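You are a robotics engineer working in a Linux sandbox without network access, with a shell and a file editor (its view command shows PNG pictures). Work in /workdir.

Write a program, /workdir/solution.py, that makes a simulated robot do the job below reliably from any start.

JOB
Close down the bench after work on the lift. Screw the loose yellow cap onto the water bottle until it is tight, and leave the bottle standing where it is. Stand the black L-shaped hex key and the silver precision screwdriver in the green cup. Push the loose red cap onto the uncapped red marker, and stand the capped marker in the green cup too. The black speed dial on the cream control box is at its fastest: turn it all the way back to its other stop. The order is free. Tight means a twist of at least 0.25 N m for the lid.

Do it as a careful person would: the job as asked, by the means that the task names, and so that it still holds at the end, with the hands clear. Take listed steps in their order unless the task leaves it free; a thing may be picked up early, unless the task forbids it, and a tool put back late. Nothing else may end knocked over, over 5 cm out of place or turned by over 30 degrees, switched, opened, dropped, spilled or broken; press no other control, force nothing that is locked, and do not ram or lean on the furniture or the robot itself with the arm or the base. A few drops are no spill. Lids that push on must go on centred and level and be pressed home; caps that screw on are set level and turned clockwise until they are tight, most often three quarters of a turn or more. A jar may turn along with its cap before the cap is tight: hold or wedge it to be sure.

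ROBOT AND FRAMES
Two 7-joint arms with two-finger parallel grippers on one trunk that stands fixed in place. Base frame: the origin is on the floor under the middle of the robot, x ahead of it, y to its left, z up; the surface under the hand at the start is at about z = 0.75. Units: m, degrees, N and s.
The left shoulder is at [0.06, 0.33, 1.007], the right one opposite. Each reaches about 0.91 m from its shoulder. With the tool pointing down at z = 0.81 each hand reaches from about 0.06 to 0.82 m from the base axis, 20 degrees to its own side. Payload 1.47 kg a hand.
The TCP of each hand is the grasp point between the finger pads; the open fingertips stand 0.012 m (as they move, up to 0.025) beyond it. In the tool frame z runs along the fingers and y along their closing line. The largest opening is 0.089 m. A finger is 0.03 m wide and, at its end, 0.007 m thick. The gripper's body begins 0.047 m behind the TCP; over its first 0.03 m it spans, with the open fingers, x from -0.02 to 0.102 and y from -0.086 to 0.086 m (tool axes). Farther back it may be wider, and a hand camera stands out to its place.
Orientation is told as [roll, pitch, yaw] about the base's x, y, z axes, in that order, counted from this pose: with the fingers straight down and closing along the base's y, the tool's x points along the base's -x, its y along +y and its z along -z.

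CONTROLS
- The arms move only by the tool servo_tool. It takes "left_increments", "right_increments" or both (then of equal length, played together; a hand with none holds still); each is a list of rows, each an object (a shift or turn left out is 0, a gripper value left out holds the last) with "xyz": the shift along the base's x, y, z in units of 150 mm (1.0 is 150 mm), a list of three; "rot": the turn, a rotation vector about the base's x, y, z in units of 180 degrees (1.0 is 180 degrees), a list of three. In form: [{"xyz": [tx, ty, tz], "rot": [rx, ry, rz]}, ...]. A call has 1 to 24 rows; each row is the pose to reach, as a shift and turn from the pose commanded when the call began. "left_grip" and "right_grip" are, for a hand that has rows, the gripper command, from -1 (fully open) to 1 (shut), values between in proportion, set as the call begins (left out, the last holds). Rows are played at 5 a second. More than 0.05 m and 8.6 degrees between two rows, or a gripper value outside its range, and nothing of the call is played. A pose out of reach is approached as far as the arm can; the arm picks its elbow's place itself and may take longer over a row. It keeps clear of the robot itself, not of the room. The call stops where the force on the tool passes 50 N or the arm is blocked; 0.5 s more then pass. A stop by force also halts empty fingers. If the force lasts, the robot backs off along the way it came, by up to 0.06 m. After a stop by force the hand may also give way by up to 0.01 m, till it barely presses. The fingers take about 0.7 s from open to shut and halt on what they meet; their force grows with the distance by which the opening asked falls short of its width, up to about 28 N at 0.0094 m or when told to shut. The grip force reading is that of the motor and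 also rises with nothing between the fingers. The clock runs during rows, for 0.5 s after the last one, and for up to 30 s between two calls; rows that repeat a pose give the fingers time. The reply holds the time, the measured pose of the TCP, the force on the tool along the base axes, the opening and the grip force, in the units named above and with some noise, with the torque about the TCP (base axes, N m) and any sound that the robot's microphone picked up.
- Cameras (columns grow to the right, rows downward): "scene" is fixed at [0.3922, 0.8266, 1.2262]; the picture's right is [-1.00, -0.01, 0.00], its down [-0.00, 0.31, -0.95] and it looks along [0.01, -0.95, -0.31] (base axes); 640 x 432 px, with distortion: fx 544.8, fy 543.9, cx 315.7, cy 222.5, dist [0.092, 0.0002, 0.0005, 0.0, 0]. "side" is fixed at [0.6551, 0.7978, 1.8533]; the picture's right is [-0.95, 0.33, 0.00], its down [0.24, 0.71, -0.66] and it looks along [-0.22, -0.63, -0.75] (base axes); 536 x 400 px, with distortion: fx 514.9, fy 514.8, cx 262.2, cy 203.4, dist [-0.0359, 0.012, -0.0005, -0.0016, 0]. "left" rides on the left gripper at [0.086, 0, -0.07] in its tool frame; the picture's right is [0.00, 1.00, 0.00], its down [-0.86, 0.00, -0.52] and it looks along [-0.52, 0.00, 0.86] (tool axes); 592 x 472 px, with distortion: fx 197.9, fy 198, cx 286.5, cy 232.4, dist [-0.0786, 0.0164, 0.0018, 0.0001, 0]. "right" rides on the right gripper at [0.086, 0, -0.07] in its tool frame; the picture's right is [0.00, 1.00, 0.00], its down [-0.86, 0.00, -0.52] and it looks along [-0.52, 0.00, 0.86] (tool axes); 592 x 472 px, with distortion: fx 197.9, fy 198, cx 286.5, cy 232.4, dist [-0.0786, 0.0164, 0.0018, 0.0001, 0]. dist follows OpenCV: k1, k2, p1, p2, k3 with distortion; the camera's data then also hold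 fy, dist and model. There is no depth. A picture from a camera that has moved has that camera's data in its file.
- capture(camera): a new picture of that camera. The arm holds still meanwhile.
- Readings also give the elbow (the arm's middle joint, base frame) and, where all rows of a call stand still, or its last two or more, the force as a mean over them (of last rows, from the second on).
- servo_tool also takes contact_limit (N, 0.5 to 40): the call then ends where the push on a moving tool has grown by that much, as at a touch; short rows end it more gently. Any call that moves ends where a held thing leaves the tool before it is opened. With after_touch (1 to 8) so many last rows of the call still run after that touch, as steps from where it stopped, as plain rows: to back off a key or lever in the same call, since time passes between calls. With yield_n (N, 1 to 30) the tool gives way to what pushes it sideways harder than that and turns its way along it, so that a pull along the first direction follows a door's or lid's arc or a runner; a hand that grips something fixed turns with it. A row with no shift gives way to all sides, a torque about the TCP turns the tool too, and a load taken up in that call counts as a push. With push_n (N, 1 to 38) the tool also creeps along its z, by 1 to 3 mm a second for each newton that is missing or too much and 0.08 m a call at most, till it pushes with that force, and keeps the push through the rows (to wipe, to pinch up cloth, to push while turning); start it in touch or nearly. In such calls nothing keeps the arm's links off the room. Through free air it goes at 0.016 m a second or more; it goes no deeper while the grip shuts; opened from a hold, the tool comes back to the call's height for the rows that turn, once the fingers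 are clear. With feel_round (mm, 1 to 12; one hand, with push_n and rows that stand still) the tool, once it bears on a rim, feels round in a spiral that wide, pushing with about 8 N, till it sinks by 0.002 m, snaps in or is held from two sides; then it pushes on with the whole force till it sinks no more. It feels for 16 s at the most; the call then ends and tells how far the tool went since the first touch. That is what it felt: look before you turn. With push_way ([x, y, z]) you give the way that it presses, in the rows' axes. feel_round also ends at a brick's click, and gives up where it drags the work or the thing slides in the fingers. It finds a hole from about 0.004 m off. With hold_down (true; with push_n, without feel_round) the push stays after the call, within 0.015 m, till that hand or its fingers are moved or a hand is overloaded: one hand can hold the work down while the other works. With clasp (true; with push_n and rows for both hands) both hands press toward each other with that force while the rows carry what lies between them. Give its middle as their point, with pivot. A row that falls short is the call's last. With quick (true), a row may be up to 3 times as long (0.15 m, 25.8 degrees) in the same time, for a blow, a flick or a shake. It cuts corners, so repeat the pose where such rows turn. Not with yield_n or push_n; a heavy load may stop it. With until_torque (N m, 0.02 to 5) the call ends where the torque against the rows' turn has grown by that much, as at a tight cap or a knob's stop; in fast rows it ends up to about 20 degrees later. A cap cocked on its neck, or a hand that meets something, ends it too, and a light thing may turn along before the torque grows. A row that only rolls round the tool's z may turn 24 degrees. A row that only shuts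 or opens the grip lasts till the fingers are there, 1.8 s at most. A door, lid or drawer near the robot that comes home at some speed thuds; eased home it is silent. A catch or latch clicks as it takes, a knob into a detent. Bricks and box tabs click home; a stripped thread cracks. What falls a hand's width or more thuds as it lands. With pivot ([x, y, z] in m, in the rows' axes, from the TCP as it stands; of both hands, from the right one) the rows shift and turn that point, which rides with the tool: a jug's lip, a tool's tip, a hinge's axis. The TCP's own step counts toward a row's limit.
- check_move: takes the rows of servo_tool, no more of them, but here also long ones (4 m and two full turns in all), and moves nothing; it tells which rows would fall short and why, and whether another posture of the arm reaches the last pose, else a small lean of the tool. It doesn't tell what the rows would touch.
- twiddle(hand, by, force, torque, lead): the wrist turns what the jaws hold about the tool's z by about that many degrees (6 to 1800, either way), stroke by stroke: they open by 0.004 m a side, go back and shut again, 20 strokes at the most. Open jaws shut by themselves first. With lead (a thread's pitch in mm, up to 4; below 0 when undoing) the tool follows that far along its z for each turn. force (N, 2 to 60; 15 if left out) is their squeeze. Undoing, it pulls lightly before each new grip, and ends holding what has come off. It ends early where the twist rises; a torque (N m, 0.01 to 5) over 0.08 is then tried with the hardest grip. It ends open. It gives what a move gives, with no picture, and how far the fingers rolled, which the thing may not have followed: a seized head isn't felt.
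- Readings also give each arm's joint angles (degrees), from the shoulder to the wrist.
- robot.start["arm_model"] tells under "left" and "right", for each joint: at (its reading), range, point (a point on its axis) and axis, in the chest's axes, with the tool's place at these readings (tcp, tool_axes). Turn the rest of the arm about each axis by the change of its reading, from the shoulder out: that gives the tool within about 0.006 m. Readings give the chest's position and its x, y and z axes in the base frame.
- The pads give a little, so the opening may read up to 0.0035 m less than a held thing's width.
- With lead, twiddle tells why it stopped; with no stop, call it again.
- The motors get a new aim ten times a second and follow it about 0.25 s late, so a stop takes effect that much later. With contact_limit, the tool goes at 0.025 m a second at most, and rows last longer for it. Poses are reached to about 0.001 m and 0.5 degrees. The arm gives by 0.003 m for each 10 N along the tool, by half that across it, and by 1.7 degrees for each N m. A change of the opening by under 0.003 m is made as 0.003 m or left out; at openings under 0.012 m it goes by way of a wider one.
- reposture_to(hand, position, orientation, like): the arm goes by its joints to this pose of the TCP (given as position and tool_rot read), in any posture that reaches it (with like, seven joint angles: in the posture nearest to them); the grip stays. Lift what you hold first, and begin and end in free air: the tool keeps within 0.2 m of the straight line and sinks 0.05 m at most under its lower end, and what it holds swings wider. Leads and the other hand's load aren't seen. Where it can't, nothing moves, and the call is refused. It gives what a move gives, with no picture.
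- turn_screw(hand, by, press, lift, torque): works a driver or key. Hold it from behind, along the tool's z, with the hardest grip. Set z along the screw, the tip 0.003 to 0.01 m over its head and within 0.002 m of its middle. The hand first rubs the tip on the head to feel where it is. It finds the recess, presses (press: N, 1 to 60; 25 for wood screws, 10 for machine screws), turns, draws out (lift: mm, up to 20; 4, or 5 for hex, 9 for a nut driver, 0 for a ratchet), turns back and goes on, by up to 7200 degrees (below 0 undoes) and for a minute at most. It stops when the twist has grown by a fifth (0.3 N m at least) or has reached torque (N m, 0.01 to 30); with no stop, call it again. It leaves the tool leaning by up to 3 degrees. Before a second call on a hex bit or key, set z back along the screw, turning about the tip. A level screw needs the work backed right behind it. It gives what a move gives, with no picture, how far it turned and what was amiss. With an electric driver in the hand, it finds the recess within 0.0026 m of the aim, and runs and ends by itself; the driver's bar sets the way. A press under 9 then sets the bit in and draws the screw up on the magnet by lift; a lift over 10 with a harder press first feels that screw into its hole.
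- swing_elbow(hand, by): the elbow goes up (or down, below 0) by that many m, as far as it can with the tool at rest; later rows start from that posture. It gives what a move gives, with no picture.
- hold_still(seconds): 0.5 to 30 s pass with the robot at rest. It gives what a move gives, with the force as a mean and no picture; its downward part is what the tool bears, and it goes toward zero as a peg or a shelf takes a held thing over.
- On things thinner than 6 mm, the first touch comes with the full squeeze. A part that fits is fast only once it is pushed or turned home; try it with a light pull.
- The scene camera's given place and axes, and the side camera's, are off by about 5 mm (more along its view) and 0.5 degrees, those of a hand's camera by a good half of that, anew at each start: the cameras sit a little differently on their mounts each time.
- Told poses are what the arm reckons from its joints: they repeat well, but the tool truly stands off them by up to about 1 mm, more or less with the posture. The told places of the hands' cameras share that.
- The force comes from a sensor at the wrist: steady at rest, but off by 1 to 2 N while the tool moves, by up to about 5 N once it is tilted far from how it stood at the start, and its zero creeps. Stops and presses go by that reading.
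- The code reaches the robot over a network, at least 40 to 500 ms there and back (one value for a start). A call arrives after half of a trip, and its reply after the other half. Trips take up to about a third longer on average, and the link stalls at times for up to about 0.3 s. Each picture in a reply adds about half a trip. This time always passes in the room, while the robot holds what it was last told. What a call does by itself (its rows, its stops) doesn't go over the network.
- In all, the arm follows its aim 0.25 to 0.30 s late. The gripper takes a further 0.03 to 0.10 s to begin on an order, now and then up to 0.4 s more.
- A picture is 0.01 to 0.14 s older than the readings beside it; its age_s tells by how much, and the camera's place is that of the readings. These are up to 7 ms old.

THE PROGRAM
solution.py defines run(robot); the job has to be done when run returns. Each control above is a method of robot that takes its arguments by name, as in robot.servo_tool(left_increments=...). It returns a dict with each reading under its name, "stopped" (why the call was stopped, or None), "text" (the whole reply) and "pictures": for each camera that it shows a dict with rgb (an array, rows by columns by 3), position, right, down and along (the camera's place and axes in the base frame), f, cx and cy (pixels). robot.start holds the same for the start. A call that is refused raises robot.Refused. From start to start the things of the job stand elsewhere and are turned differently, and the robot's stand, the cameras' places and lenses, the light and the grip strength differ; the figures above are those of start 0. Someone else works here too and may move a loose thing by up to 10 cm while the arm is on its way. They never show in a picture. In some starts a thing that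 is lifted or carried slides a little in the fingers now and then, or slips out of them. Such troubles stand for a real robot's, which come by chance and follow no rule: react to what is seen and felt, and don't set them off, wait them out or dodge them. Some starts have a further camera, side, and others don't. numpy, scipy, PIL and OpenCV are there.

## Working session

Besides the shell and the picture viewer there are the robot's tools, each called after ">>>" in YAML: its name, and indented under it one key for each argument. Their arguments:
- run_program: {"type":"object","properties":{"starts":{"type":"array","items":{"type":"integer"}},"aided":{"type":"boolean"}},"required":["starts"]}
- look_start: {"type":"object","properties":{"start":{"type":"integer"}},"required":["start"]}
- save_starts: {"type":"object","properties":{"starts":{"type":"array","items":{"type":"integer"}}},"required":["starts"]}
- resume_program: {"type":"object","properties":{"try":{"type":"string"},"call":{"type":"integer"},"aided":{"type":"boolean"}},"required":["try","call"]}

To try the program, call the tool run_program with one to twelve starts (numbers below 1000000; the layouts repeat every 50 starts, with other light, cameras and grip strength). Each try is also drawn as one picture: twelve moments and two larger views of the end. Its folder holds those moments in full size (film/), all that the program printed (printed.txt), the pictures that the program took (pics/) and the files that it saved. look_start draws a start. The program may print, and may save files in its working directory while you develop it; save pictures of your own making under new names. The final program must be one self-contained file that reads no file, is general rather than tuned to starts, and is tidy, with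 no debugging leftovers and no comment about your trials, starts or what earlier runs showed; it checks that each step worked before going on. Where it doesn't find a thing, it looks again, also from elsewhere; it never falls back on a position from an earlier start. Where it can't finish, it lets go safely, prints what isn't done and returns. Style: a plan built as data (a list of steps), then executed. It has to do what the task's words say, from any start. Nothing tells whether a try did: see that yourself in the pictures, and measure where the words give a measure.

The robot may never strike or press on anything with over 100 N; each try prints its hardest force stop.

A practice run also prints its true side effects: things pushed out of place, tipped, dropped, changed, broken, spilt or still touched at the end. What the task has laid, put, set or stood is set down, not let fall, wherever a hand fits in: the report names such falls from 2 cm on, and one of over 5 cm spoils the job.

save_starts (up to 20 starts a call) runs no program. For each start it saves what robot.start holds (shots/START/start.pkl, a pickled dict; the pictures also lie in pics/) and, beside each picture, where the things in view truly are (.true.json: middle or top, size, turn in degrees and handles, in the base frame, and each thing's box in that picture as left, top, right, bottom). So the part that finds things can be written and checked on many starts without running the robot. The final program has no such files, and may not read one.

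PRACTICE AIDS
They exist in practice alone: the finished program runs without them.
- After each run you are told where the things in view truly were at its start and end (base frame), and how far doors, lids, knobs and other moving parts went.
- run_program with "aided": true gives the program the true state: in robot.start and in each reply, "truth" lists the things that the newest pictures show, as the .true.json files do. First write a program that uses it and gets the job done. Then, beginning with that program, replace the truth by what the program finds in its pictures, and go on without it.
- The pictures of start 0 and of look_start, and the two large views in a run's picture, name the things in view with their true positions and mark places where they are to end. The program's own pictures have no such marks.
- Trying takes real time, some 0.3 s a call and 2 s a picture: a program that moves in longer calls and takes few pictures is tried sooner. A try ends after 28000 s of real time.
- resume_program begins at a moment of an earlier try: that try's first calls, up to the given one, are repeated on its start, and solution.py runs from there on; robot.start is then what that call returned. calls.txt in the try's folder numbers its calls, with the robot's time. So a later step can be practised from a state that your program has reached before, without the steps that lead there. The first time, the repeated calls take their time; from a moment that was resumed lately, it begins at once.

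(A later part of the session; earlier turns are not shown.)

>>> run_program:
  starts: [66,68,69,71,72,73,74,75]
  aided: true

```text
start 66: the program ran to its end; ended at 524 s after 229 calls; force stops 0; side effects: none; picture: runs/034_start66/film.png
truly, at the start (base frame, m): water bottle middle [0.541, -0.088, 0.856], turned -102.0 degrees; hex key middle [0.393, 0.306, 0.752], turned 118.0 degrees; plastic cup middle [0.554, 0.29, 0.8], turned 141.0 degrees; permanent marker middle [0.499, 0.05, 0.759], turned -90.0 degrees; precision screwdriver middle [0.39, -0.124, 0.759], turned -122.0 degrees; speed dial middle [0.792, 0.047, 0.804], turned to 70.0 degrees (shut 0.0, open 70.0); marker cap middle [0.42, 0.211, 0.773], turned -90.0 degrees
truly, at the end (base frame, m): water bottle middle [0.541, -0.088, 0.856], turned -102.0 degrees; hex key middle [0.567, 0.297, 0.8], turned -121.0 degrees; plastic cup middle [0.554, 0.29, 0.8], turned 141.0 degrees; permanent marker middle [0.568, 0.303, 0.817], turned -83.0 degrees; precision screwdriver middle [0.549, 0.279, 0.837], turned -60.0 degrees; speed dial middle [0.792, 0.047, 0.804], turned to 0.0 degrees (shut 0.0, open 70.0); network plug tab middle [0.484, -0.609, 0.77], turned to -0.0 degrees (shut 0.0, open 14.0); network plug middle [0.484, -0.608, 0.762], turned -174.0 degrees; ctrl key middle [0.48, -0.651, 0.774], slid to -0.0 (shut 0.0, open 0.002); fn key middle [0.482, -0.672, 0.774], slid to -0.0 (shut 0.0, open 0.002); shift key middle [0.499, -0.658, 0.774], slid to -0.0 (shut 0.0, open 0.002); super key middle [0.484, -0.69, 0.774], slid to -0.0 (shut 0.0, open 0.002); caps key middle [0.517, -0.651, 0.774], slid to -0.0 (shut 0.0, open 0.002); marker cap middle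 [0.569, 0.312, 0.87], turned -2.0 degrees; z key middle [0.502, -0.688, 0.774], slid to -0.0 (shut 0.0, open 0.002); alt key middle [0.486, -0.709, 0.774], slid to -0.0 (shut 0.0, open 0.002)
truly, parts that move: speed dial turns from 0 (shut) to 70 (open) degrees: 70 at the start, -0 to 70 on the way, 0 at the end; down button slides from 0 (shut) to 3 (open) mm: -0 at the start, -0 to -0 on the way, -0 at the end; power switch turns from 0 (shut) to 20 (open) degrees: 20 at the start, 20 to 20 on the way, 20 at the end; probe button slides from 0 (shut) to 3 (open) mm: -0 at the start, -0 to -0 on the way, -0 at the end; up button slides from 0 (shut) to 3 (open) mm: -0 at the start, -0 to -0 on the way, -0 at the end; cycle button slides from 0 (shut) to 3 (open) mm: -0 at the start, -0 to -0 on the way, -0 at the end; emergency stop slides from 0 (shut) to 7 (open) mm: 0 at the start, 0 to 0 on the way, 0 at the end; laptop lid turns from -1 (shut) to 135 (open) degrees: 109.4 at the start, 109.4 to 109.4 on the way, 109.4 at the end
done: screw the lid onto the bottle
done: turn the speed dial to slow
done: stand the hex key in the cup
done: stand the screwdriver in the cup
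done: push the cap onto the marker
done: stand the marker in the cup

start 68: the program ran to its end; ended at 566 s after 270 calls; force stops 0; side effects: none; picture: runs/034_start68/film.png
truly, at the start (base frame, m): water bottle middle [0.559, -0.268, 0.856], turned -135.0 degrees; hex key middle [0.395, 0.245, 0.752], turned 83.0 degrees; plastic cup middle [0.489, 0.126, 0.8], turned 25.0 degrees; permanent marker middle [0.449, 0.0, 0.759], turned -90.0 degrees; precision screwdriver middle [0.355, -0.389, 0.759], turned -136.0 degrees; speed dial middle [0.742, -0.003, 0.804], turned to 70.0 degrees (shut 0.0, open 70.0); marker cap middle [0.37, 0.161, 0.773], turned -90.0 degrees
truly, at the end (base frame, m): water bottle middle [0.559, -0.268, 0.856], turned -137.0 degrees; hex key middle [0.479, 0.112, 0.801], turned 113.0 degrees; plastic cup middle [0.488, 0.122, 0.8], turned 23.0 degrees; permanent marker middle [0.497, 0.137, 0.813], turned 3.0 degrees; precision screwdriver middle [0.484, 0.102, 0.836], turned -137.0 degrees; speed dial middle [0.742, -0.003, 0.804], turned to -0.0 degrees (shut 0.0, open 70.0); network plug tab middle [0.434, -0.659, 0.77], turned to -0.0 degrees (shut 0.0, open 14.0); network plug middle [0.434, -0.658, 0.762], turned -174.0 degrees; ctrl key middle [0.43, -0.701, 0.774], slid to -0.0 (shut 0.0, open 0.002); lid middle [0.559, -0.268, 0.96], turned 130.0 degrees; shift key middle [0.449, -0.708, 0.774], slid to -0.0 (shut 0.0, open 0.002); fn key middle [0.432, -0.722, 0.774], slid to -0.0 (shut 0.0, open 0.002); caps key middle [0.467, -0.701, 0.774], slid to -0.0 (shut 0.0, open 0.002); tab key middle [0.485, -0.697, 0.774], slid to -0.0 (shut 0.0, open 0.002); backtick key middle [0.503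, -0.69, 0.774], slid to -0.0 (shut 0.0, open 0.002); esc key middle [0.519, -0.688, 0.774], slid to -0.0 (shut 0.0, open 0.002)
truly, parts that move: speed dial turns from 0 (shut) to 70 (open) degrees: 70 at the start, -0 to 70 on the way, -0 at the end; power switch turns from 0 (shut) to 20 (open) degrees: 20 at the start, 20 to 20 on the way, 20 at the end; down button slides from 0 (shut) to 3 (open) mm: -0 at the start, -0 to -0 on the way, -0 at the end; probe button slides from 0 (shut) to 3 (open) mm: -0 at the start, -0 to -0 on the way, -0 at the end; up button slides from 0 (shut) to 3 (open) mm: -0 at the start, -0 to -0 on the way, -0 at the end; cycle button slides from 0 (shut) to 3 (open) mm: -0 at the start, -0 to -0 on the way, -0 at the end; emergency stop slides from 0 (shut) to 7 (open) mm: 0 at the start, 0 to 0 on the way, 0 at the end; shift key slides from 0 (shut) to 2 (open) mm: -0 at the start, -0 to -0 on the way, -0 at the end
stand the screwdriver in the cup: the screwdriver slipped from the fingers
push the cap onto the marker: the marker slipped from the fingers
done: screw the lid onto the bottle
done: turn the speed dial to slow
done: stand the hex key in the cup
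done: stand the screwdriver in the cup
done: push the cap onto the marker
done: stand the marker in the cup

start 69: the program ran to its end; ended at 448 s after 222 calls; force stops 0; side effects: none; picture: runs/034_start69/film.png
truly, at the start (base frame, m): water bottle middle [0.526, -0.097, 0.856], turned 107.0 degrees; hex key middle [0.465, 0.125, 0.752], turned 103.0 degrees; plastic cup middle [0.615, 0.194, 0.8], turned 79.0 degrees; permanent marker middle [0.499, 0.05, 0.759], turned -90.0 degrees; precision screwdriver middle [0.429, -0.281, 0.759], turned 135.0 degrees; speed dial middle [0.792, 0.047, 0.804], turned to 70.0 degrees (shut 0.0, open 70.0); marker cap middle [0.42, 0.211, 0.773], turned -90.0 degrees
truly, at the end (base frame, m): water bottle middle [0.526, -0.096, 0.856], turned 106.0 degrees; hex key middle [0.607, 0.185, 0.8], turned -41.0 degrees; plastic cup middle [0.617, 0.191, 0.8], turned 83.0 degrees; permanent marker middle [0.609, 0.178, 0.813], turned -79.0 degrees; precision screwdriver middle [0.625, 0.205, 0.837], turned 43.0 degrees; speed dial middle [0.792, 0.047, 0.804], turned to -0.0 degrees (shut 0.0, open 70.0); network plug tab middle [0.484, -0.609, 0.77], turned to -0.0 degrees (shut 0.0, open 14.0); network plug middle [0.484, -0.608, 0.762], turned -174.0 degrees; ctrl key middle [0.48, -0.651, 0.774], slid to -0.0 (shut 0.0, open 0.002); fn key middle [0.482, -0.672, 0.774], slid to -0.0 (shut 0.0, open 0.002); shift key middle [0.499, -0.658, 0.774], slid to -0.0 (shut 0.0, open 0.002); super key middle [0.484, -0.69, 0.774], slid to -0.0 (shut 0.0, open 0.002); caps key middle [0.517, -0.651, 0.774], slid to -0.0 (shut 0.0, open 0.002); z key middle [0.502, -0.688, 0.774], slid to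 -0.0 (shut 0.0, open 0.002); alt key middle [0.486, -0.709, 0.774], slid to -0.0 (shut 0.0, open 0.002); tab key middle [0.535, -0.647, 0.774], slid to -0.0 (shut 0.0, open 0.002)
truly, parts that move: speed dial turns from 0 (shut) to 70 (open) degrees: 70 at the start, -0 to 70 on the way, -0 at the end; down button slides from 0 (shut) to 3 (open) mm: -0 at the start, -0 to -0 on the way, -0 at the end; power switch turns from 0 (shut) to 20 (open) degrees: 20 at the start, 20 to 20 on the way, 20 at the end; probe button slides from 0 (shut) to 3 (open) mm: -0 at the start, -0 to -0 on the way, -0 at the end; up button slides from 0 (shut) to 3 (open) mm: -0 at the start, -0 to -0 on the way, -0 at the end; cycle button slides from 0 (shut) to 3 (open) mm: -0 at the start, -0 to -0 on the way, -0 at the end; emergency stop slides from 0 (shut) to 7 (open) mm: 0 at the start, 0 to 0 on the way, 0 at the end; backtick key slides from 0 (shut) to 2 (open) mm: -0 at the start, -0 to -0 on the way, -0 at the end
done: screw the lid onto the bottle
done: turn the speed dial to slow
done: stand the hex key in the cup
done: stand the screwdriver in the cup
done: push the cap onto the marker
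done: stand the marker in the cup

start 71: the program ran to its end; ended at 799 s after 357 calls; force stops 0; side effects: none; picture: runs/034_start71/film.png
truly, at the start (base frame, m): water bottle middle [0.409, -0.022, 0.856], turned 173.0 degrees; hex key middle [0.543, 0.213, 0.752], turned 148.0 degrees; plastic cup middle [0.57, 0.1, 0.8], turned -90.0 degrees; permanent marker middle [0.449, 0.05, 0.759], turned -90.0 degrees; precision screwdriver middle [0.499, -0.219, 0.759], turned 139.0 degrees; speed dial middle [0.742, 0.047, 0.804], turned to 70.0 degrees (shut 0.0, open 70.0); marker cap middle [0.37, 0.211, 0.773], turned -90.0 degrees
truly, at the end (base frame, m): water bottle middle [0.407, -0.022, 0.856], turned 172.0 degrees; hex key middle [0.569, 0.082, 0.802], turned 142.0 degrees; plastic cup middle [0.573, 0.098, 0.8], turned -88.0 degrees; permanent marker middle [0.589, 0.092, 0.813], turned 59.0 degrees; precision screwdriver middle [0.576, 0.114, 0.837], turned 83.0 degrees; speed dial middle [0.744, 0.046, 0.804], turned to 0.0 degrees (shut 0.0, open 70.0); network plug tab middle [0.434, -0.609, 0.77], turned to -0.0 degrees (shut 0.0, open 14.0); network plug middle [0.434, -0.608, 0.762], turned -174.0 degrees; ctrl key middle [0.43, -0.651, 0.774], slid to -0.0 (shut 0.0, open 0.002); fn key middle [0.432, -0.672, 0.774], slid to -0.0 (shut 0.0, open 0.002); shift key middle [0.449, -0.658, 0.774], slid to -0.0 (shut 0.0, open 0.002); caps key middle [0.467, -0.651, 0.774], slid to -0.0 (shut 0.0, open 0.002); super key middle [0.434, -0.69, 0.774], slid to -0.0 (shut 0.0, open 0.002); tab key middle [0.485, -0.647, 0.774], slid to -0.0 (shut 0.0, open 0.002); z key middle [0.452, -0.688, 0.774], slid to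 -0.0 (shut 0.0, open 0.002); a key middle [0.47, -0.677, 0.774], slid to -0.0 (shut 0.0, open 0.002)
truly, parts that move: speed dial turns from 0 (shut) to 70 (open) degrees: 70 at the start, -0 to 70 on the way, 0 at the end; power switch turns from 0 (shut) to 20 (open) degrees: 20 at the start, 20 to 20 on the way, 20 at the end; down button slides from 0 (shut) to 3 (open) mm: -0 at the start, -0 to -0 on the way, -0 at the end; backtick key slides from 0 (shut) to 2 (open) mm: -0 at the start, -0 to -0 on the way, -0 at the end; ctrl key slides from 0 (shut) to 2 (open) mm: -0 at the start, -0 to -0 on the way, -0 at the end; probe button slides from 0 (shut) to 3 (open) mm: -0 at the start, -0 to -0 on the way, -0 at the end; up button slides from 0 (shut) to 3 (open) mm: -0 at the start, -0 to -0 on the way, -0 at the end; cycle button slides from 0 (shut) to 3 (open) mm: -0 at the start, -0 to -0 on the way, -0 at the end
screw the lid onto the bottle: the lid slipped from the fingers
stand the screwdriver in the cup: the screwdriver slipped from the fingers
push the cap onto the marker: the marker slipped from the fingers
done: screw the lid onto the bottle
done: turn the speed dial to slow
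done: stand the hex key in the cup
done: stand the screwdriver in the cup
done: push the cap onto the marker
done: stand the marker in the cup

start 72: the program ran to its end; ended at 777 s after 335 calls; force stops 0; side effects: none; picture: runs/034_start72/film.png
truly, at the start (base frame, m): water bottle middle [0.557, 0.175, 0.856], turned 83.0 degrees; hex key middle [0.375, 0.351, 0.752], turned 106.0 degrees; plastic cup middle [0.393, -0.06, 0.8], turned -70.0 degrees; permanent marker middle [0.449, 0.05, 0.759], turned -90.0 degrees; precision screwdriver middle [0.561, -0.292, 0.759], turned 26.0 degrees; speed dial middle [0.742, 0.047, 0.804], turned to 70.0 degrees (shut 0.0, open 70.0); marker cap middle [0.37, 0.211, 0.773], turned -90.0 degrees; usb stick middle [0.614, -0.067, 0.754], turned -20.0 degrees
truly, at the end (base frame, m): water bottle middle [0.557, 0.175, 0.856], turned 82.0 degrees; hex key middle [0.375, -0.061, 0.801], turned -13.0 degrees; plastic cup middle [0.393, -0.06, 0.8], turned -70.0 degrees; permanent marker middle [0.394, -0.043, 0.813], turned 131.0 degrees; precision screwdriver middle [0.395, -0.063, 0.837], turned 106.0 degrees; speed dial middle [0.743, 0.046, 0.804], turned to 0.0 degrees (shut 0.0, open 70.0); network plug tab middle [0.434, -0.609, 0.77], turned to -0.0 degrees (shut 0.0, open 14.0); network plug middle [0.434, -0.608, 0.762], turned -174.0 degrees; ctrl key middle [0.43, -0.651, 0.774], slid to -0.0 (shut 0.0, open 0.002); fn key middle [0.432, -0.672, 0.774], slid to -0.0 (shut 0.0, open 0.002); shift key middle [0.449, -0.658, 0.774], slid to -0.0 (shut 0.0, open 0.002); caps key middle [0.467, -0.651, 0.774], slid to -0.0 (shut 0.0, open 0.002); super key middle [0.434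, -0.69, 0.774], slid to -0.0 (shut 0.0, open 0.002); tab key middle [0.485, -0.647, 0.774], slid to -0.0 (shut 0.0, open 0.002); z key middle [0.452, -0.688, 0.774], slid to -0.0 (shut 0.0, open 0.002); a key middle [0.47, -0.677, 0.774], slid to -0.0 (shut 0.0, open 0.002)
truly, parts that move: speed dial turns from 0 (shut) to 70 (open) degrees: 70 at the start, -0 to 70 on the way, 0 at the end; power switch turns from 0 (shut) to 20 (open) degrees: 20 at the start, 20 to 20 on the way, 20 at the end; down button slides from 0 (shut) to 3 (open) mm: -0 at the start, -0 to -0 on the way, -0 at the end; backtick key slides from 0 (shut) to 2 (open) mm: -0 at the start, -0 to -0 on the way, -0 at the end; ctrl key slides from 0 (shut) to 2 (open) mm: -0 at the start, -0 to -0 on the way, -0 at the end; probe button slides from 0 (shut) to 3 (open) mm: -0 at the start, -0 to -0 on the way, -0 at the end; up button slides from 0 (shut) to 3 (open) mm: -0 at the start, -0 to -0 on the way, -0 at the end; cycle button slides from 0 (shut) to 3 (open) mm: -0 at the start, -0 to -0 on the way, -0 at the end
stand the marker in the cup: the capped marker does not go down into the cup
done: screw the lid onto the bottle
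done: turn the speed dial to slow
done: stand the hex key in the cup
done: stand the screwdriver in the cup
done: push the cap onto the marker
done: stand the marker in the cup

start 73: the program ran to its end; ended at 626 s after 276 calls; force stops 0; side effects: none; picture: runs/034_start73/film.png
truly, at the start (base frame, m): water bottle middle [0.534, -0.057, 0.856], turned -26.0 degrees; hex key middle [0.417, 0.141, 0.752], turned 137.0 degrees; plastic cup middle [0.539, 0.222, 0.8], turned -167.0 degrees; permanent marker middle [0.499, 0.05, 0.759], turned -90.0 degrees; precision screwdriver middle [0.628, -0.282, 0.759], turned -30.0 degrees; speed dial middle [0.792, 0.047, 0.804], turned to 70.0 degrees (shut 0.0, open 70.0); marker cap middle [0.42, 0.211, 0.773], turned -90.0 degrees
truly, at the end (base frame, m): water bottle middle [0.534, -0.057, 0.856], turned -26.0 degrees; hex key middle [0.552, 0.231, 0.8], turned -152.0 degrees; plastic cup middle [0.538, 0.223, 0.8], turned -167.0 degrees; permanent marker middle [0.522, 0.22, 0.813], turned -131.0 degrees; precision screwdriver middle [0.56, 0.217, 0.842], turned -10.0 degrees; speed dial middle [0.791, 0.048, 0.804], turned to -0.0 degrees (shut 0.0, open 70.0); network plug tab middle [0.484, -0.609, 0.77], turned to -0.0 degrees (shut 0.0, open 14.0); network plug middle [0.484, -0.608, 0.762], turned -174.0 degrees; ctrl key middle [0.48, -0.651, 0.774], slid to -0.0 (shut 0.0, open 0.002); fn key middle [0.482, -0.672, 0.774], slid to -0.0 (shut 0.0, open 0.002); shift key middle [0.499, -0.658, 0.774], slid to -0.0 (shut 0.0, open 0.002); super key middle [0.484, -0.69, 0.774], slid to -0.0 (shut 0.0, open 0.002); caps key middle [0.517, -0.651, 0.774], slid to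 -0.0 (shut 0.0, open 0.002); z key middle [0.502, -0.688, 0.774], slid to -0.0 (shut 0.0, open 0.002); alt key middle [0.486, -0.709, 0.774], slid to -0.0 (shut 0.0, open 0.002); tab key middle [0.535, -0.647, 0.774], slid to -0.0 (shut 0.0, open 0.002)
truly, parts that move: speed dial turns from 0 (shut) to 70 (open) degrees: 70 at the start, -0 to 70 on the way, -0 at the end; down button slides from 0 (shut) to 3 (open) mm: -0 at the start, -0 to -0 on the way, -0 at the end; power switch turns from 0 (shut) to 20 (open) degrees: 20 at the start, 20 to 20 on the way, 20 at the end; probe button slides from 0 (shut) to 3 (open) mm: -0 at the start, -0 to -0 on the way, -0 at the end; up button slides from 0 (shut) to 3 (open) mm: -0 at the start, -0 to -0 on the way, -0 at the end; cycle button slides from 0 (shut) to 3 (open) mm: -0 at the start, -0 to -0 on the way, -0 at the end; emergency stop slides from 0 (shut) to 7 (open) mm: 0 at the start, 0 to 0 on the way, 0 at the end; caps key slides from 0 (shut) to 2 (open) mm: -0 at the start, -0 to -0 on the way, -0 at the end
stand the screwdriver in the cup: the screwdriver slipped from the fingers
done: screw the lid onto the bottle
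done: turn the speed dial to slow
done: stand the hex key in the cup
done: stand the screwdriver in the cup
done: push the cap onto the marker
done: stand the marker in the cup

start 74: the program ran to its end; ended at 1029 s after 512 calls; force stops 0; side effects: none; picture: runs/034_start74/film.png
truly, at the start (base frame, m): water bottle middle [0.352, -0.143, 0.856], turned -31.0 degrees; hex key middle [0.434, 0.435, 0.752], turned 39.0 degrees; plastic cup middle [0.524, 0.25, 0.8], turned 132.0 degrees; permanent marker middle [0.449, 0.05, 0.759], turned -90.0 degrees; precision screwdriver middle [0.312, -0.297, 0.759], turned -90.0 degrees; speed dial middle [0.742, 0.047, 0.804], turned to 70.0 degrees (shut 0.0, open 70.0); marker cap middle [0.37, 0.211, 0.773], turned -90.0 degrees
truly, at the end (base frame, m): water bottle middle [0.352, -0.143, 0.856], turned -32.0 degrees; hex key middle [0.537, 0.249, 0.798], turned -153.0 degrees; plastic cup middle [0.524, 0.25, 0.8], turned 132.0 degrees; permanent marker middle [0.506, 0.239, 0.817], turned 96.0 degrees; precision screwdriver middle [0.534, 0.249, 0.837], turned -29.0 degrees; speed dial middle [0.742, 0.047, 0.804], turned to 0.0 degrees (shut 0.0, open 70.0); network plug tab middle [0.434, -0.609, 0.77], turned to -0.0 degrees (shut 0.0, open 14.0); network plug middle [0.434, -0.608, 0.762], turned -174.0 degrees; ctrl key middle [0.43, -0.651, 0.774], slid to -0.0 (shut 0.0, open 0.002); fn key middle [0.432, -0.672, 0.774], slid to -0.0 (shut 0.0, open 0.002); shift key middle [0.449, -0.658, 0.774], slid to -0.0 (shut 0.0, open 0.002); caps key middle [0.467, -0.651, 0.774], slid to -0.0 (shut 0.0, open 0.002); super key middle [0.434, -0.69, 0.774], slid to -0.0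 (shut 0.0, open 0.002); tab key middle [0.485, -0.647, 0.774], slid to -0.0 (shut 0.0, open 0.002); z key middle [0.452, -0.688, 0.774], slid to -0.0 (shut 0.0, open 0.002); a key middle [0.47, -0.677, 0.774], slid to -0.0 (shut 0.0, open 0.002)
truly, parts that move: speed dial turns from 0 (shut) to 70 (open) degrees: 70 at the start, -0 to 70 on the way, 0 at the end; power switch turns from 0 (shut) to 20 (open) degrees: 20 at the start, 20 to 20 on the way, 20 at the end; down button slides from 0 (shut) to 3 (open) mm: -0 at the start, -0 to -0 on the way, -0 at the end; backtick key slides from 0 (shut) to 2 (open) mm: -0 at the start, -0 to -0 on the way, -0 at the end; ctrl key slides from 0 (shut) to 2 (open) mm: -0 at the start, -0 to -0 on the way, -0 at the end; probe button slides from 0 (shut) to 3 (open) mm: -0 at the start, -0 to -0 on the way, -0 at the end; up button slides from 0 (shut) to 3 (open) mm: -0 at the start, -0 to -0 on the way, -0 at the end; cycle button slides from 0 (shut) to 3 (open) mm: -0 at the start, -0 to -0 on the way, -0 at the end
screw the lid onto the bottle: the lid slipped from the fingers
screw the lid onto the bottle: the lid slipped from the fingers
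screw the lid onto the bottle: the lid slipped from the fingers
screw the lid onto the bottle: the lid slipped from the fingers
push the cap onto the marker: the marker slipped from the fingers
done: screw the lid onto the bottle
done: turn the speed dial to slow
done: stand the hex key in the cup
done: stand the screwdriver in the cup
done: push the cap onto the marker
done: stand the marker in the cup

start 75: the program ran to its end; ended at 597 s after 275 calls; force stops 0; side effects: none; picture: runs/034_start75/film.png
truly, at the start (base frame, m): water bottle middle [0.465, 0.033, 0.856], turned -28.0 degrees; hex key middle [0.497, 0.409, 0.752], turned 152.0 degrees; plastic cup middle [0.596, 0.185, 0.8], turned -147.0 degrees; permanent marker middle [0.499, 0.1, 0.759], turned -90.0 degrees; precision screwdriver middle [0.523, -0.253, 0.759], turned 174.0 degrees; speed dial middle [0.792, 0.097, 0.804], turned to 70.0 degrees (shut 0.0, open 70.0); marker cap middle [0.42, 0.261, 0.773], turned -90.0 degrees
truly, at the end (base frame, m): water bottle middle [0.465, 0.033, 0.856], turned -29.0 degrees; hex key middle [0.589, 0.186, 0.801], turned -4.0 degrees; plastic cup middle [0.598, 0.178, 0.8], turned -147.0 degrees; permanent marker middle [0.589, 0.189, 0.813], turned -48.0 degrees; precision screwdriver middle [0.609, 0.193, 0.834], turned 72.0 degrees; speed dial middle [0.792, 0.097, 0.804], turned to 0.0 degrees (shut 0.0, open 70.0); network plug tab middle [0.484, -0.559, 0.77], turned to -0.0 degrees (shut 0.0, open 14.0); ctrl key middle [0.48, -0.601, 0.774], slid to -0.0 (shut 0.0, open 0.002); network plug middle [0.484, -0.558, 0.762], turned -174.0 degrees; fn key middle [0.482, -0.622, 0.774], slid to -0.0 (shut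 0.0, open 0.002); shift key middle [0.499, -0.608, 0.774], slid to -0.0 (shut 0.0, open 0.002); super key middle [0.484, -0.64, 0.774], slid to -0.0 (shut 0.0, open 0.002); caps key middle [0.517, -0.601, 0.774], slid to -0.0 (shut 0.0, open 0.002); alt key middle [0.486, -0.659, 0.774], slid to -0.0 (shut 0.0, open 0.002); z key middle [0.503, -0.638, 0.774], slid to -0.0 (shut 0.0, open 0.002); a key middle [0.52, -0.627, 0.774], slid to -0.0 (shut 0.0, open 0.002)
truly, parts that move: speed dial turns from 0 (shut) to 70 (open) degrees: 70 at the start, -0 to 70 on the way, 0 at the end; ctrl key slides from 0 (shut) to 2 (open) mm: -0 at the start, -0 to -0 on the way, -0 at the end; caps key slides from 0 (shut) to 2 (open) mm: -0 at the start, -0 to -0 on the way, -0 at the end; shift key slides from 0 (shut) to 2 (open) mm: -0 at the start, -0 to -0 on the way, -0 at the end; tab key slides from 0 (shut) to 2 (open) mm: -0 at the start, -0 to -0 on the way, -0 at the end; backtick key slides from 0 (shut) to 2 (open) mm: -0 at the start, -0 to -0 on the way, -0 at the end; fn key slides from 0 (shut) to 2 (open) mm: -0 at the start, -0 to -0 on the way, -0 at the end; one key slides from 0 (shut) to 2 (open) mm: -0 at the start, -0 to -0 on the way, -0 at the end
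done: screw the lid onto the bottle
done: turn the speed dial to slow
done: stand the hex key in the cup
done: stand the screwdriver in the cup
done: push the cap onto the marker
done: stand the marker in the cup
```

```bash
cd /workdir; dev/N 034; W=170 dev/L 034_start72 "stand_in_cup capped" 70
```

```text
== 034_start66 109  True 264 twist 0.41   wall 595 cpu 63
  big 227 516 in cup capped marker sure 0.58 at [559.0, 291.0, 810.0] err [-9.1, -12.4, -6.8] tilt 25/9
== 034_start68 147  True 266 twist 0.41   wall 635 cpu 69
135 301 TROUBLE the screwdriver slipped from the fingers
193 413 TROUBLE the marker slipped from the fingers
   {'push_cap': 1, 'feel_round': 1, 'close_in': 7, 'aim_over_cup': 4, 'grip_lid': 1}
== 034_start69 118  True 264 twist 0.41   wall 551 cpu 64
 99 201 NO ROUTE right 0
   {'push_cap': 2, 'feel_round': 1, 'close_in': 5, 'aim_over_cup': 3, 'grip_lid': 1}
== 034_start71 191  True 266 twist 0.40   wall 915 cpu 109
 39 101 . r 24 rows {} -> [604.8,-205.2,1029.3] op 0.0 F [0,-0.1,-0.1]
 40 105 TROUBLE the lid slipped from the fingers
 43 106 lid on neck None (true [0.614,-0.229,0.756])
 58 140 find_mouth lid
 63 151 mouth True lid [0,0,1] {'name': 'lid','centre': [0.614,-0.229,
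189 422 TROUBLE the screwdriver slipped from the fingers
253 581 set_down right
284 648 . r 24 rows {} -> [547.1,-262.6,884.2] op 0.0 F [0.5,0,0] M [0
285 652 TROUBLE the marker slipped from the fingers
  big 14 31 found bottle at [407.0, -13.0, 856.0] err [-2.0, 9.3, 0.5] tilt 0/0
   {'push_cap': 1, 'feel_round': 1, 'close_in': 10, 'aim_over_cup': 4, 'grip_lid': 1}
== 034_start72 146  True 267 twist 0.46   wall 914 cpu 85
268 624 TROUBLE the capped marker does not go down into the cup
   {'push_cap': 1, 'feel_round': 1, 'close_in': 5, 'aim_over_cup': 10, 'grip_lid': 1}
== 034_start73 135  True 264 twist 0.43   wall 659 cpu 72
154 349 TROUBLE the screwdriver slipped from the fingers
  big 203 456 in cup key sure 0.56 at [563.0, 211.0, 803.0] err [10.7, -19.6, 3.2] tilt 19/78
== 034_start74 284  True 265 twist 0.44   wall 1064 cpu 117
 39 96 . r 21 rows {} -> [405.5,-232.8,1030.1] op 0.0 F [0,-0.6,-0.1] 
 40 99 TROUBLE the lid slipped from the fingers
 43 100 lid on neck None (true [0.36,-0.306,0.756])
 58 130 find_mouth lid
 63 142 mouth True lid [0,-0,-1] {'name': 'lid','centre': [0.36,-0.306
 77 172 set_down left
 85 189 find_mouth lid
 96 211 mouth True lid [0.16,0.99,0] {'name': 'lid','centre': [0.522,-
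109 240 set_down left
112 248 TROUBLE the lid slipped from the fingers
119 260 find_mouth lid
125 272 mouth True lid [0,-0,-1] {'name': 'lid','centre': [0.509,-0.30
  big 292 607 load screwdriver match 0.55 at [542.0, 254.0, 962.0] err [0.3, 0.9, 7.6] tilt 6/84 grip [57.9, -1.2, 1
  big 394 806 in cup capped marker sure 0.54 at [518.0, 242.0, 810.0] err [12.1, 2.6, -7.5] tilt 27/7
== 034_start75 125  True 264 twist 0.42   wall 710 cpu 79
160 356 set_down left
  big 14 29 found bottle at [464.0, 42.0, 856.0] err [-0.7, 9.3, 0.5] tilt 0/0
  big 136 307 load screwdriver match 0.76 at [605.0, 200.0, 965.0] err [-0.9, -0.0, 8.9] tilt 13/83 grip [46.4, -0.9
   {'push_cap': 1, 'feel_round': 1, 'close_in': 6, 'aim_over_cup': 4, 'grip_lid': 1}
199  469 stand_in_cup capped marker
199  469  aim_over_cup left
208  491  load capped marker match 0.56 at [398,-37,1005] err [0.4,-1.9,2.9] tilt 5/1 grip [-6.2,3.5,133.7] [0.1,-0.03,-0.99]
208  491  refit cup at [392,-60,800] err [-1.1,-0.1,0] tilt 0/0
218  518  load capped marker match 0.68 at [375,-71,998] err [-0,0.2,1] tilt 4/5 grip [0.8,2.1,135.8] [0.01,-0.01,-1]
218  518  refit cup at [394,-61,800] err [0.7,-0.8,0] tilt 0/0
221  525  . l 24 rows {cl: 3.0} -> [372,-67.3,1006.7] op 20.1 F [-0.4,0.6,1] M [-0.08,-0.04,-0.01] ST17 the force  []
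222  527  aim_over_cup left
234  551  load capped marker match 0.70 at [401,-43,998] err [-1.3,1.1,0] tilt 5/6 grip [-0.3,2.7,136.7] [0,-0.02,-1]
234  551  refit cup at [393,-60,800] err [-0.5,0.3,0] tilt 0/0
237  559  . l 24 rows {cl: 3.0} -> [400.1,-37.1,1006] op 20.1 F [-0.1,0.6,0.8] M [-0.1,0.02,0] ST17 the force  []
238  561  aim_over_cup left
249  584  load capped marker match 0.57 at [408,-66,1000] err [-0.8,0.1,0.7] tilt 6/5 grip [-0.2,1.6,136.5] [0.01,-0.01,-1]
249  584  refit cup at [392,-61,800] err [-1.2,-0.8,0] tilt 0/0
252  589  . l 24 rows {cl: 3.0} -> [414.4,-65.3,1056.1] op 20.1 F [0,0.6,0.7] M [-0.1,0,0] ST6 the force  []
253  591  aim_over_cup left
264  616  load capped marker match 0.60 at [375,-64,999] err [0.1,0.3,0.2] tilt 6/5 grip [1.2,2,136.8] [-0.01,-0.01,-1]
264  616  refit cup at [394,-61,800] err [1.3,-0.9,0] tilt 0/0
267  623  . l 24 rows {cl: 3.0} -> [371.6,-68.1,1025.6] op 20.1 F [-0.1,0.6,1.2] M [-0.08,0,-0.01] ST12 the force  []
268  624  TROUBLE the capped marker does not go down into the cup
268  624 recover
268  624 stand_in_cup capped marker
268  624  aim_over_cup left
277  645  load capped marker match 0.65 at [393,-43,999] err [-0.2,0.8,0.5] tilt 8/10 grip [0.2,2.7,136.4] [0,-0.02,-1]
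277  645  refit cup at [393,-60,800] err [0.3,0.1,0] tilt 0/0
280  652  . l 24 rows {cl: 3.0} -> [385,-33.7,1005.1] op 20.1 F [0,0.8,1] M [-0.09,-0.01,-0.01] ST17 the force  []
281  654  aim_over_cup left
290  674  load capped marker match 0.47 at [406,-71,1001] err [-0.3,0.3,1.7] tilt 5/4 grip [-0.7,2.7,135.4] [0.02,-0.02,-1]
290  674  refit cup at [393,-60,800] err [-0.3,-0.3,0] tilt 0/0
293  681  . l 24 rows {cl: 3.0} -> [404,-74.8,1007.2] op 20.1 F [0.3,0.5,1] M [-0.12,0.02,-0.01] ST16 the force  []
294  683  aim_over_cup left
304  704  load capped marker match 0.55 at [375,-63,999] err [-0.4,-0.1,0.9] tilt 6/7 grip [0,1.9,135.9] [0.01,-0.01,-1]
304  704  refit cup at [393,-61,800] err [-0.4,-0.9,0] tilt 0/0
307  712  . l 24 rows {cl: 3.0} -> [366.3,-65,1005.5] op 20.1 F [0.1,0.3,0.8] M [-0.03,0.05,0] ST17 the force  []
308  714  aim_over_cup left
320  736  load capped marker match 0.72 at [400,-42,1001] err [-0.1,1,2.5] tilt 8/7 grip [0.6,1.3,134.7] [0.02,-0.01,-1]
320  736  refit cup at [392,-60,800] err [-0.6,-0.1,0] tilt 0/0
325  752  . l 14 rows {cl: 2.0} -> [408.3,-40.8,891.2] op 20.1 F [0.1,0.2,0.6] M [-0.03,0.05,0.01] ST10 the force  []
328  757  check_in_cup capped marker left
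333  769  refit cup at [393,-61,800] err [-0.3,-1.2,0] tilt 0/0
333  769  in cup capped marker sure 0.77 at [393,-43,812] err [-0.8,0.2,-0.9] tilt 0/0
333  769  in cup screwdriver sure 0.82 at [395,-65,840] err [-0.1,-2.4,2.6] tilt 4/90
333  769  in cup key sure 0.39 at [374,-60,800] err [-0.8,0.9,-0.7] tilt 7/99
333  769 withdraw
335  777 END wall 914 cpu 85
```

```bash
cd /workdir; ls runs/034_start72/ | tr '\n' ' ' | cut -c1-1500; echo; awk '$1>=199 && $1<=224' runs/034_start72/log.txt | cut -c1-330; sed -n 219,223p runs/034_start72/calls.txt | cut -c1-300; python - <<'E'
import cv2,numpy as np
r='runs/034_start72/'
import glob
fs=sorted(glob.glob(r+'o2[0-4]*.jpg'))[:6]; print(fs)
ims=[cv2.resize(cv2.imread(f),None,fx=0.42,fy=0.42,interpolation=cv2.INTER_AREA) for f in fs]
cv2.imwrite('dev/m.png',np.vstack([np.hstack(ims[:3]),np.hstack(ims[3:6])]))
E
```

```text
calls.txt clutter.pkl film film.png log.txt o000.jpg o004.jpg o008.jpg o011.jpg o014.jpg o019.jpg o022.jpg o033.jpg o035.jpg o042.jpg o043.jpg o045.jpg o046.jpg o048.jpg o049.jpg o053.jpg o054.jpg o057.jpg o058.jpg o081.jpg o089.jpg o092.jpg o095.jpg o105.jpg o111.jpg o116.jpg o124.jpg o128.jpg o131.jpg o139.jpg o143.jpg o148.jpg o157.jpg o160.jpg o163.jpg o175.jpg o178.jpg o187.jpg o188.jpg o190.jpg o191.jpg o196.jpg o197.jpg o205.jpg o208.jpg o214.jpg o218.jpg o228.jpg o234.jpg o243.jpg o249.jpg o260.jpg o264.jpg o274.jpg o277.jpg o286.jpg o290.jpg o300.jpg o304.jpg o314.jpg o320.jpg o326.jpg o333.jpg o900.jpg pics printed.txt s000.pkl s004.pkl s008.pkl s011.pkl s014.pkl s019.pkl s022.pkl s033.pkl s035.pkl s042.pkl s043.pkl s045.pkl s046.pkl s048.pkl s049.pkl s053.pkl s054.pkl s057.pkl s058.pkl s081.pkl s089.pkl s092.pkl s095.pkl s105.pkl s111.pkl s116.pkl s124.pkl s128.pkl s131.pkl s139.pkl s143.pkl s148.pkl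 s157.pkl s160.pkl s163.pkl s175.pkl s178.pkl s187.pkl s188.pkl s190.pkl s191.pkl s196.pkl s197.pkl s205.pkl s208.pkl s214.pkl s218.pkl s228.pkl s234.pkl s243.pkl s249.pkl s260.pkl s264.pkl s274.pkl s277.pkl s286.pkl s290.pkl s300.pkl s304.pkl s314.pkl s320.pkl s326.pkl s333.pkl s900.pkl solution.py 

199   469 stand_in_cup capped marker
199   469  aim_over_cup left
208   491   load capped marker match 0.56 at [398.0, -37.0, 1005.0] err [0.4, -1.9, 2.9] tilt 5/1 grip [-6.2, 3.5, 133.7] [0.1, -0.03, -0.99]
208   491   refit cup at [392.0, -60.0, 800.0] err [-1.1, -0.1, 0.0] tilt 0/0
218   518   load capped marker match 0.68 at [375.0, -71.0, 998.0] err [-0.0, 0.2, 1.0] tilt 4/5 grip [0.8, 2.1, 135.8] [0.01, -0.01, -1.0]
218   518   refit cup at [394.0, -61.0, 800.0] err [0.7, -0.8, 0.0] tilt 0/0
221   525    . l 24 rows {'contact_limit': 3.0} -> [372.0, -67.3, 1006.7] op 20.1 F [-0.4, 0.6, 1.0] M [-0.08, -0.04, -0.01] stopped in row 17 (left hand): the force  []
222   527  aim_over_cup left
219 519.6 s check_move
220 521.0 s servo_tool
221 525.2 s servo_tool
222 527.2 s servo_tool
223 528.2 s check_move
['runs/034_start72/o205.jpg', 'runs/034_start72/o208.jpg', 'runs/034_start72/o214.jpg', 'runs/034_start72/o218.jpg', 'runs/034_start72/o228.jpg', 'runs/034_start72/o234.jpg']
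```

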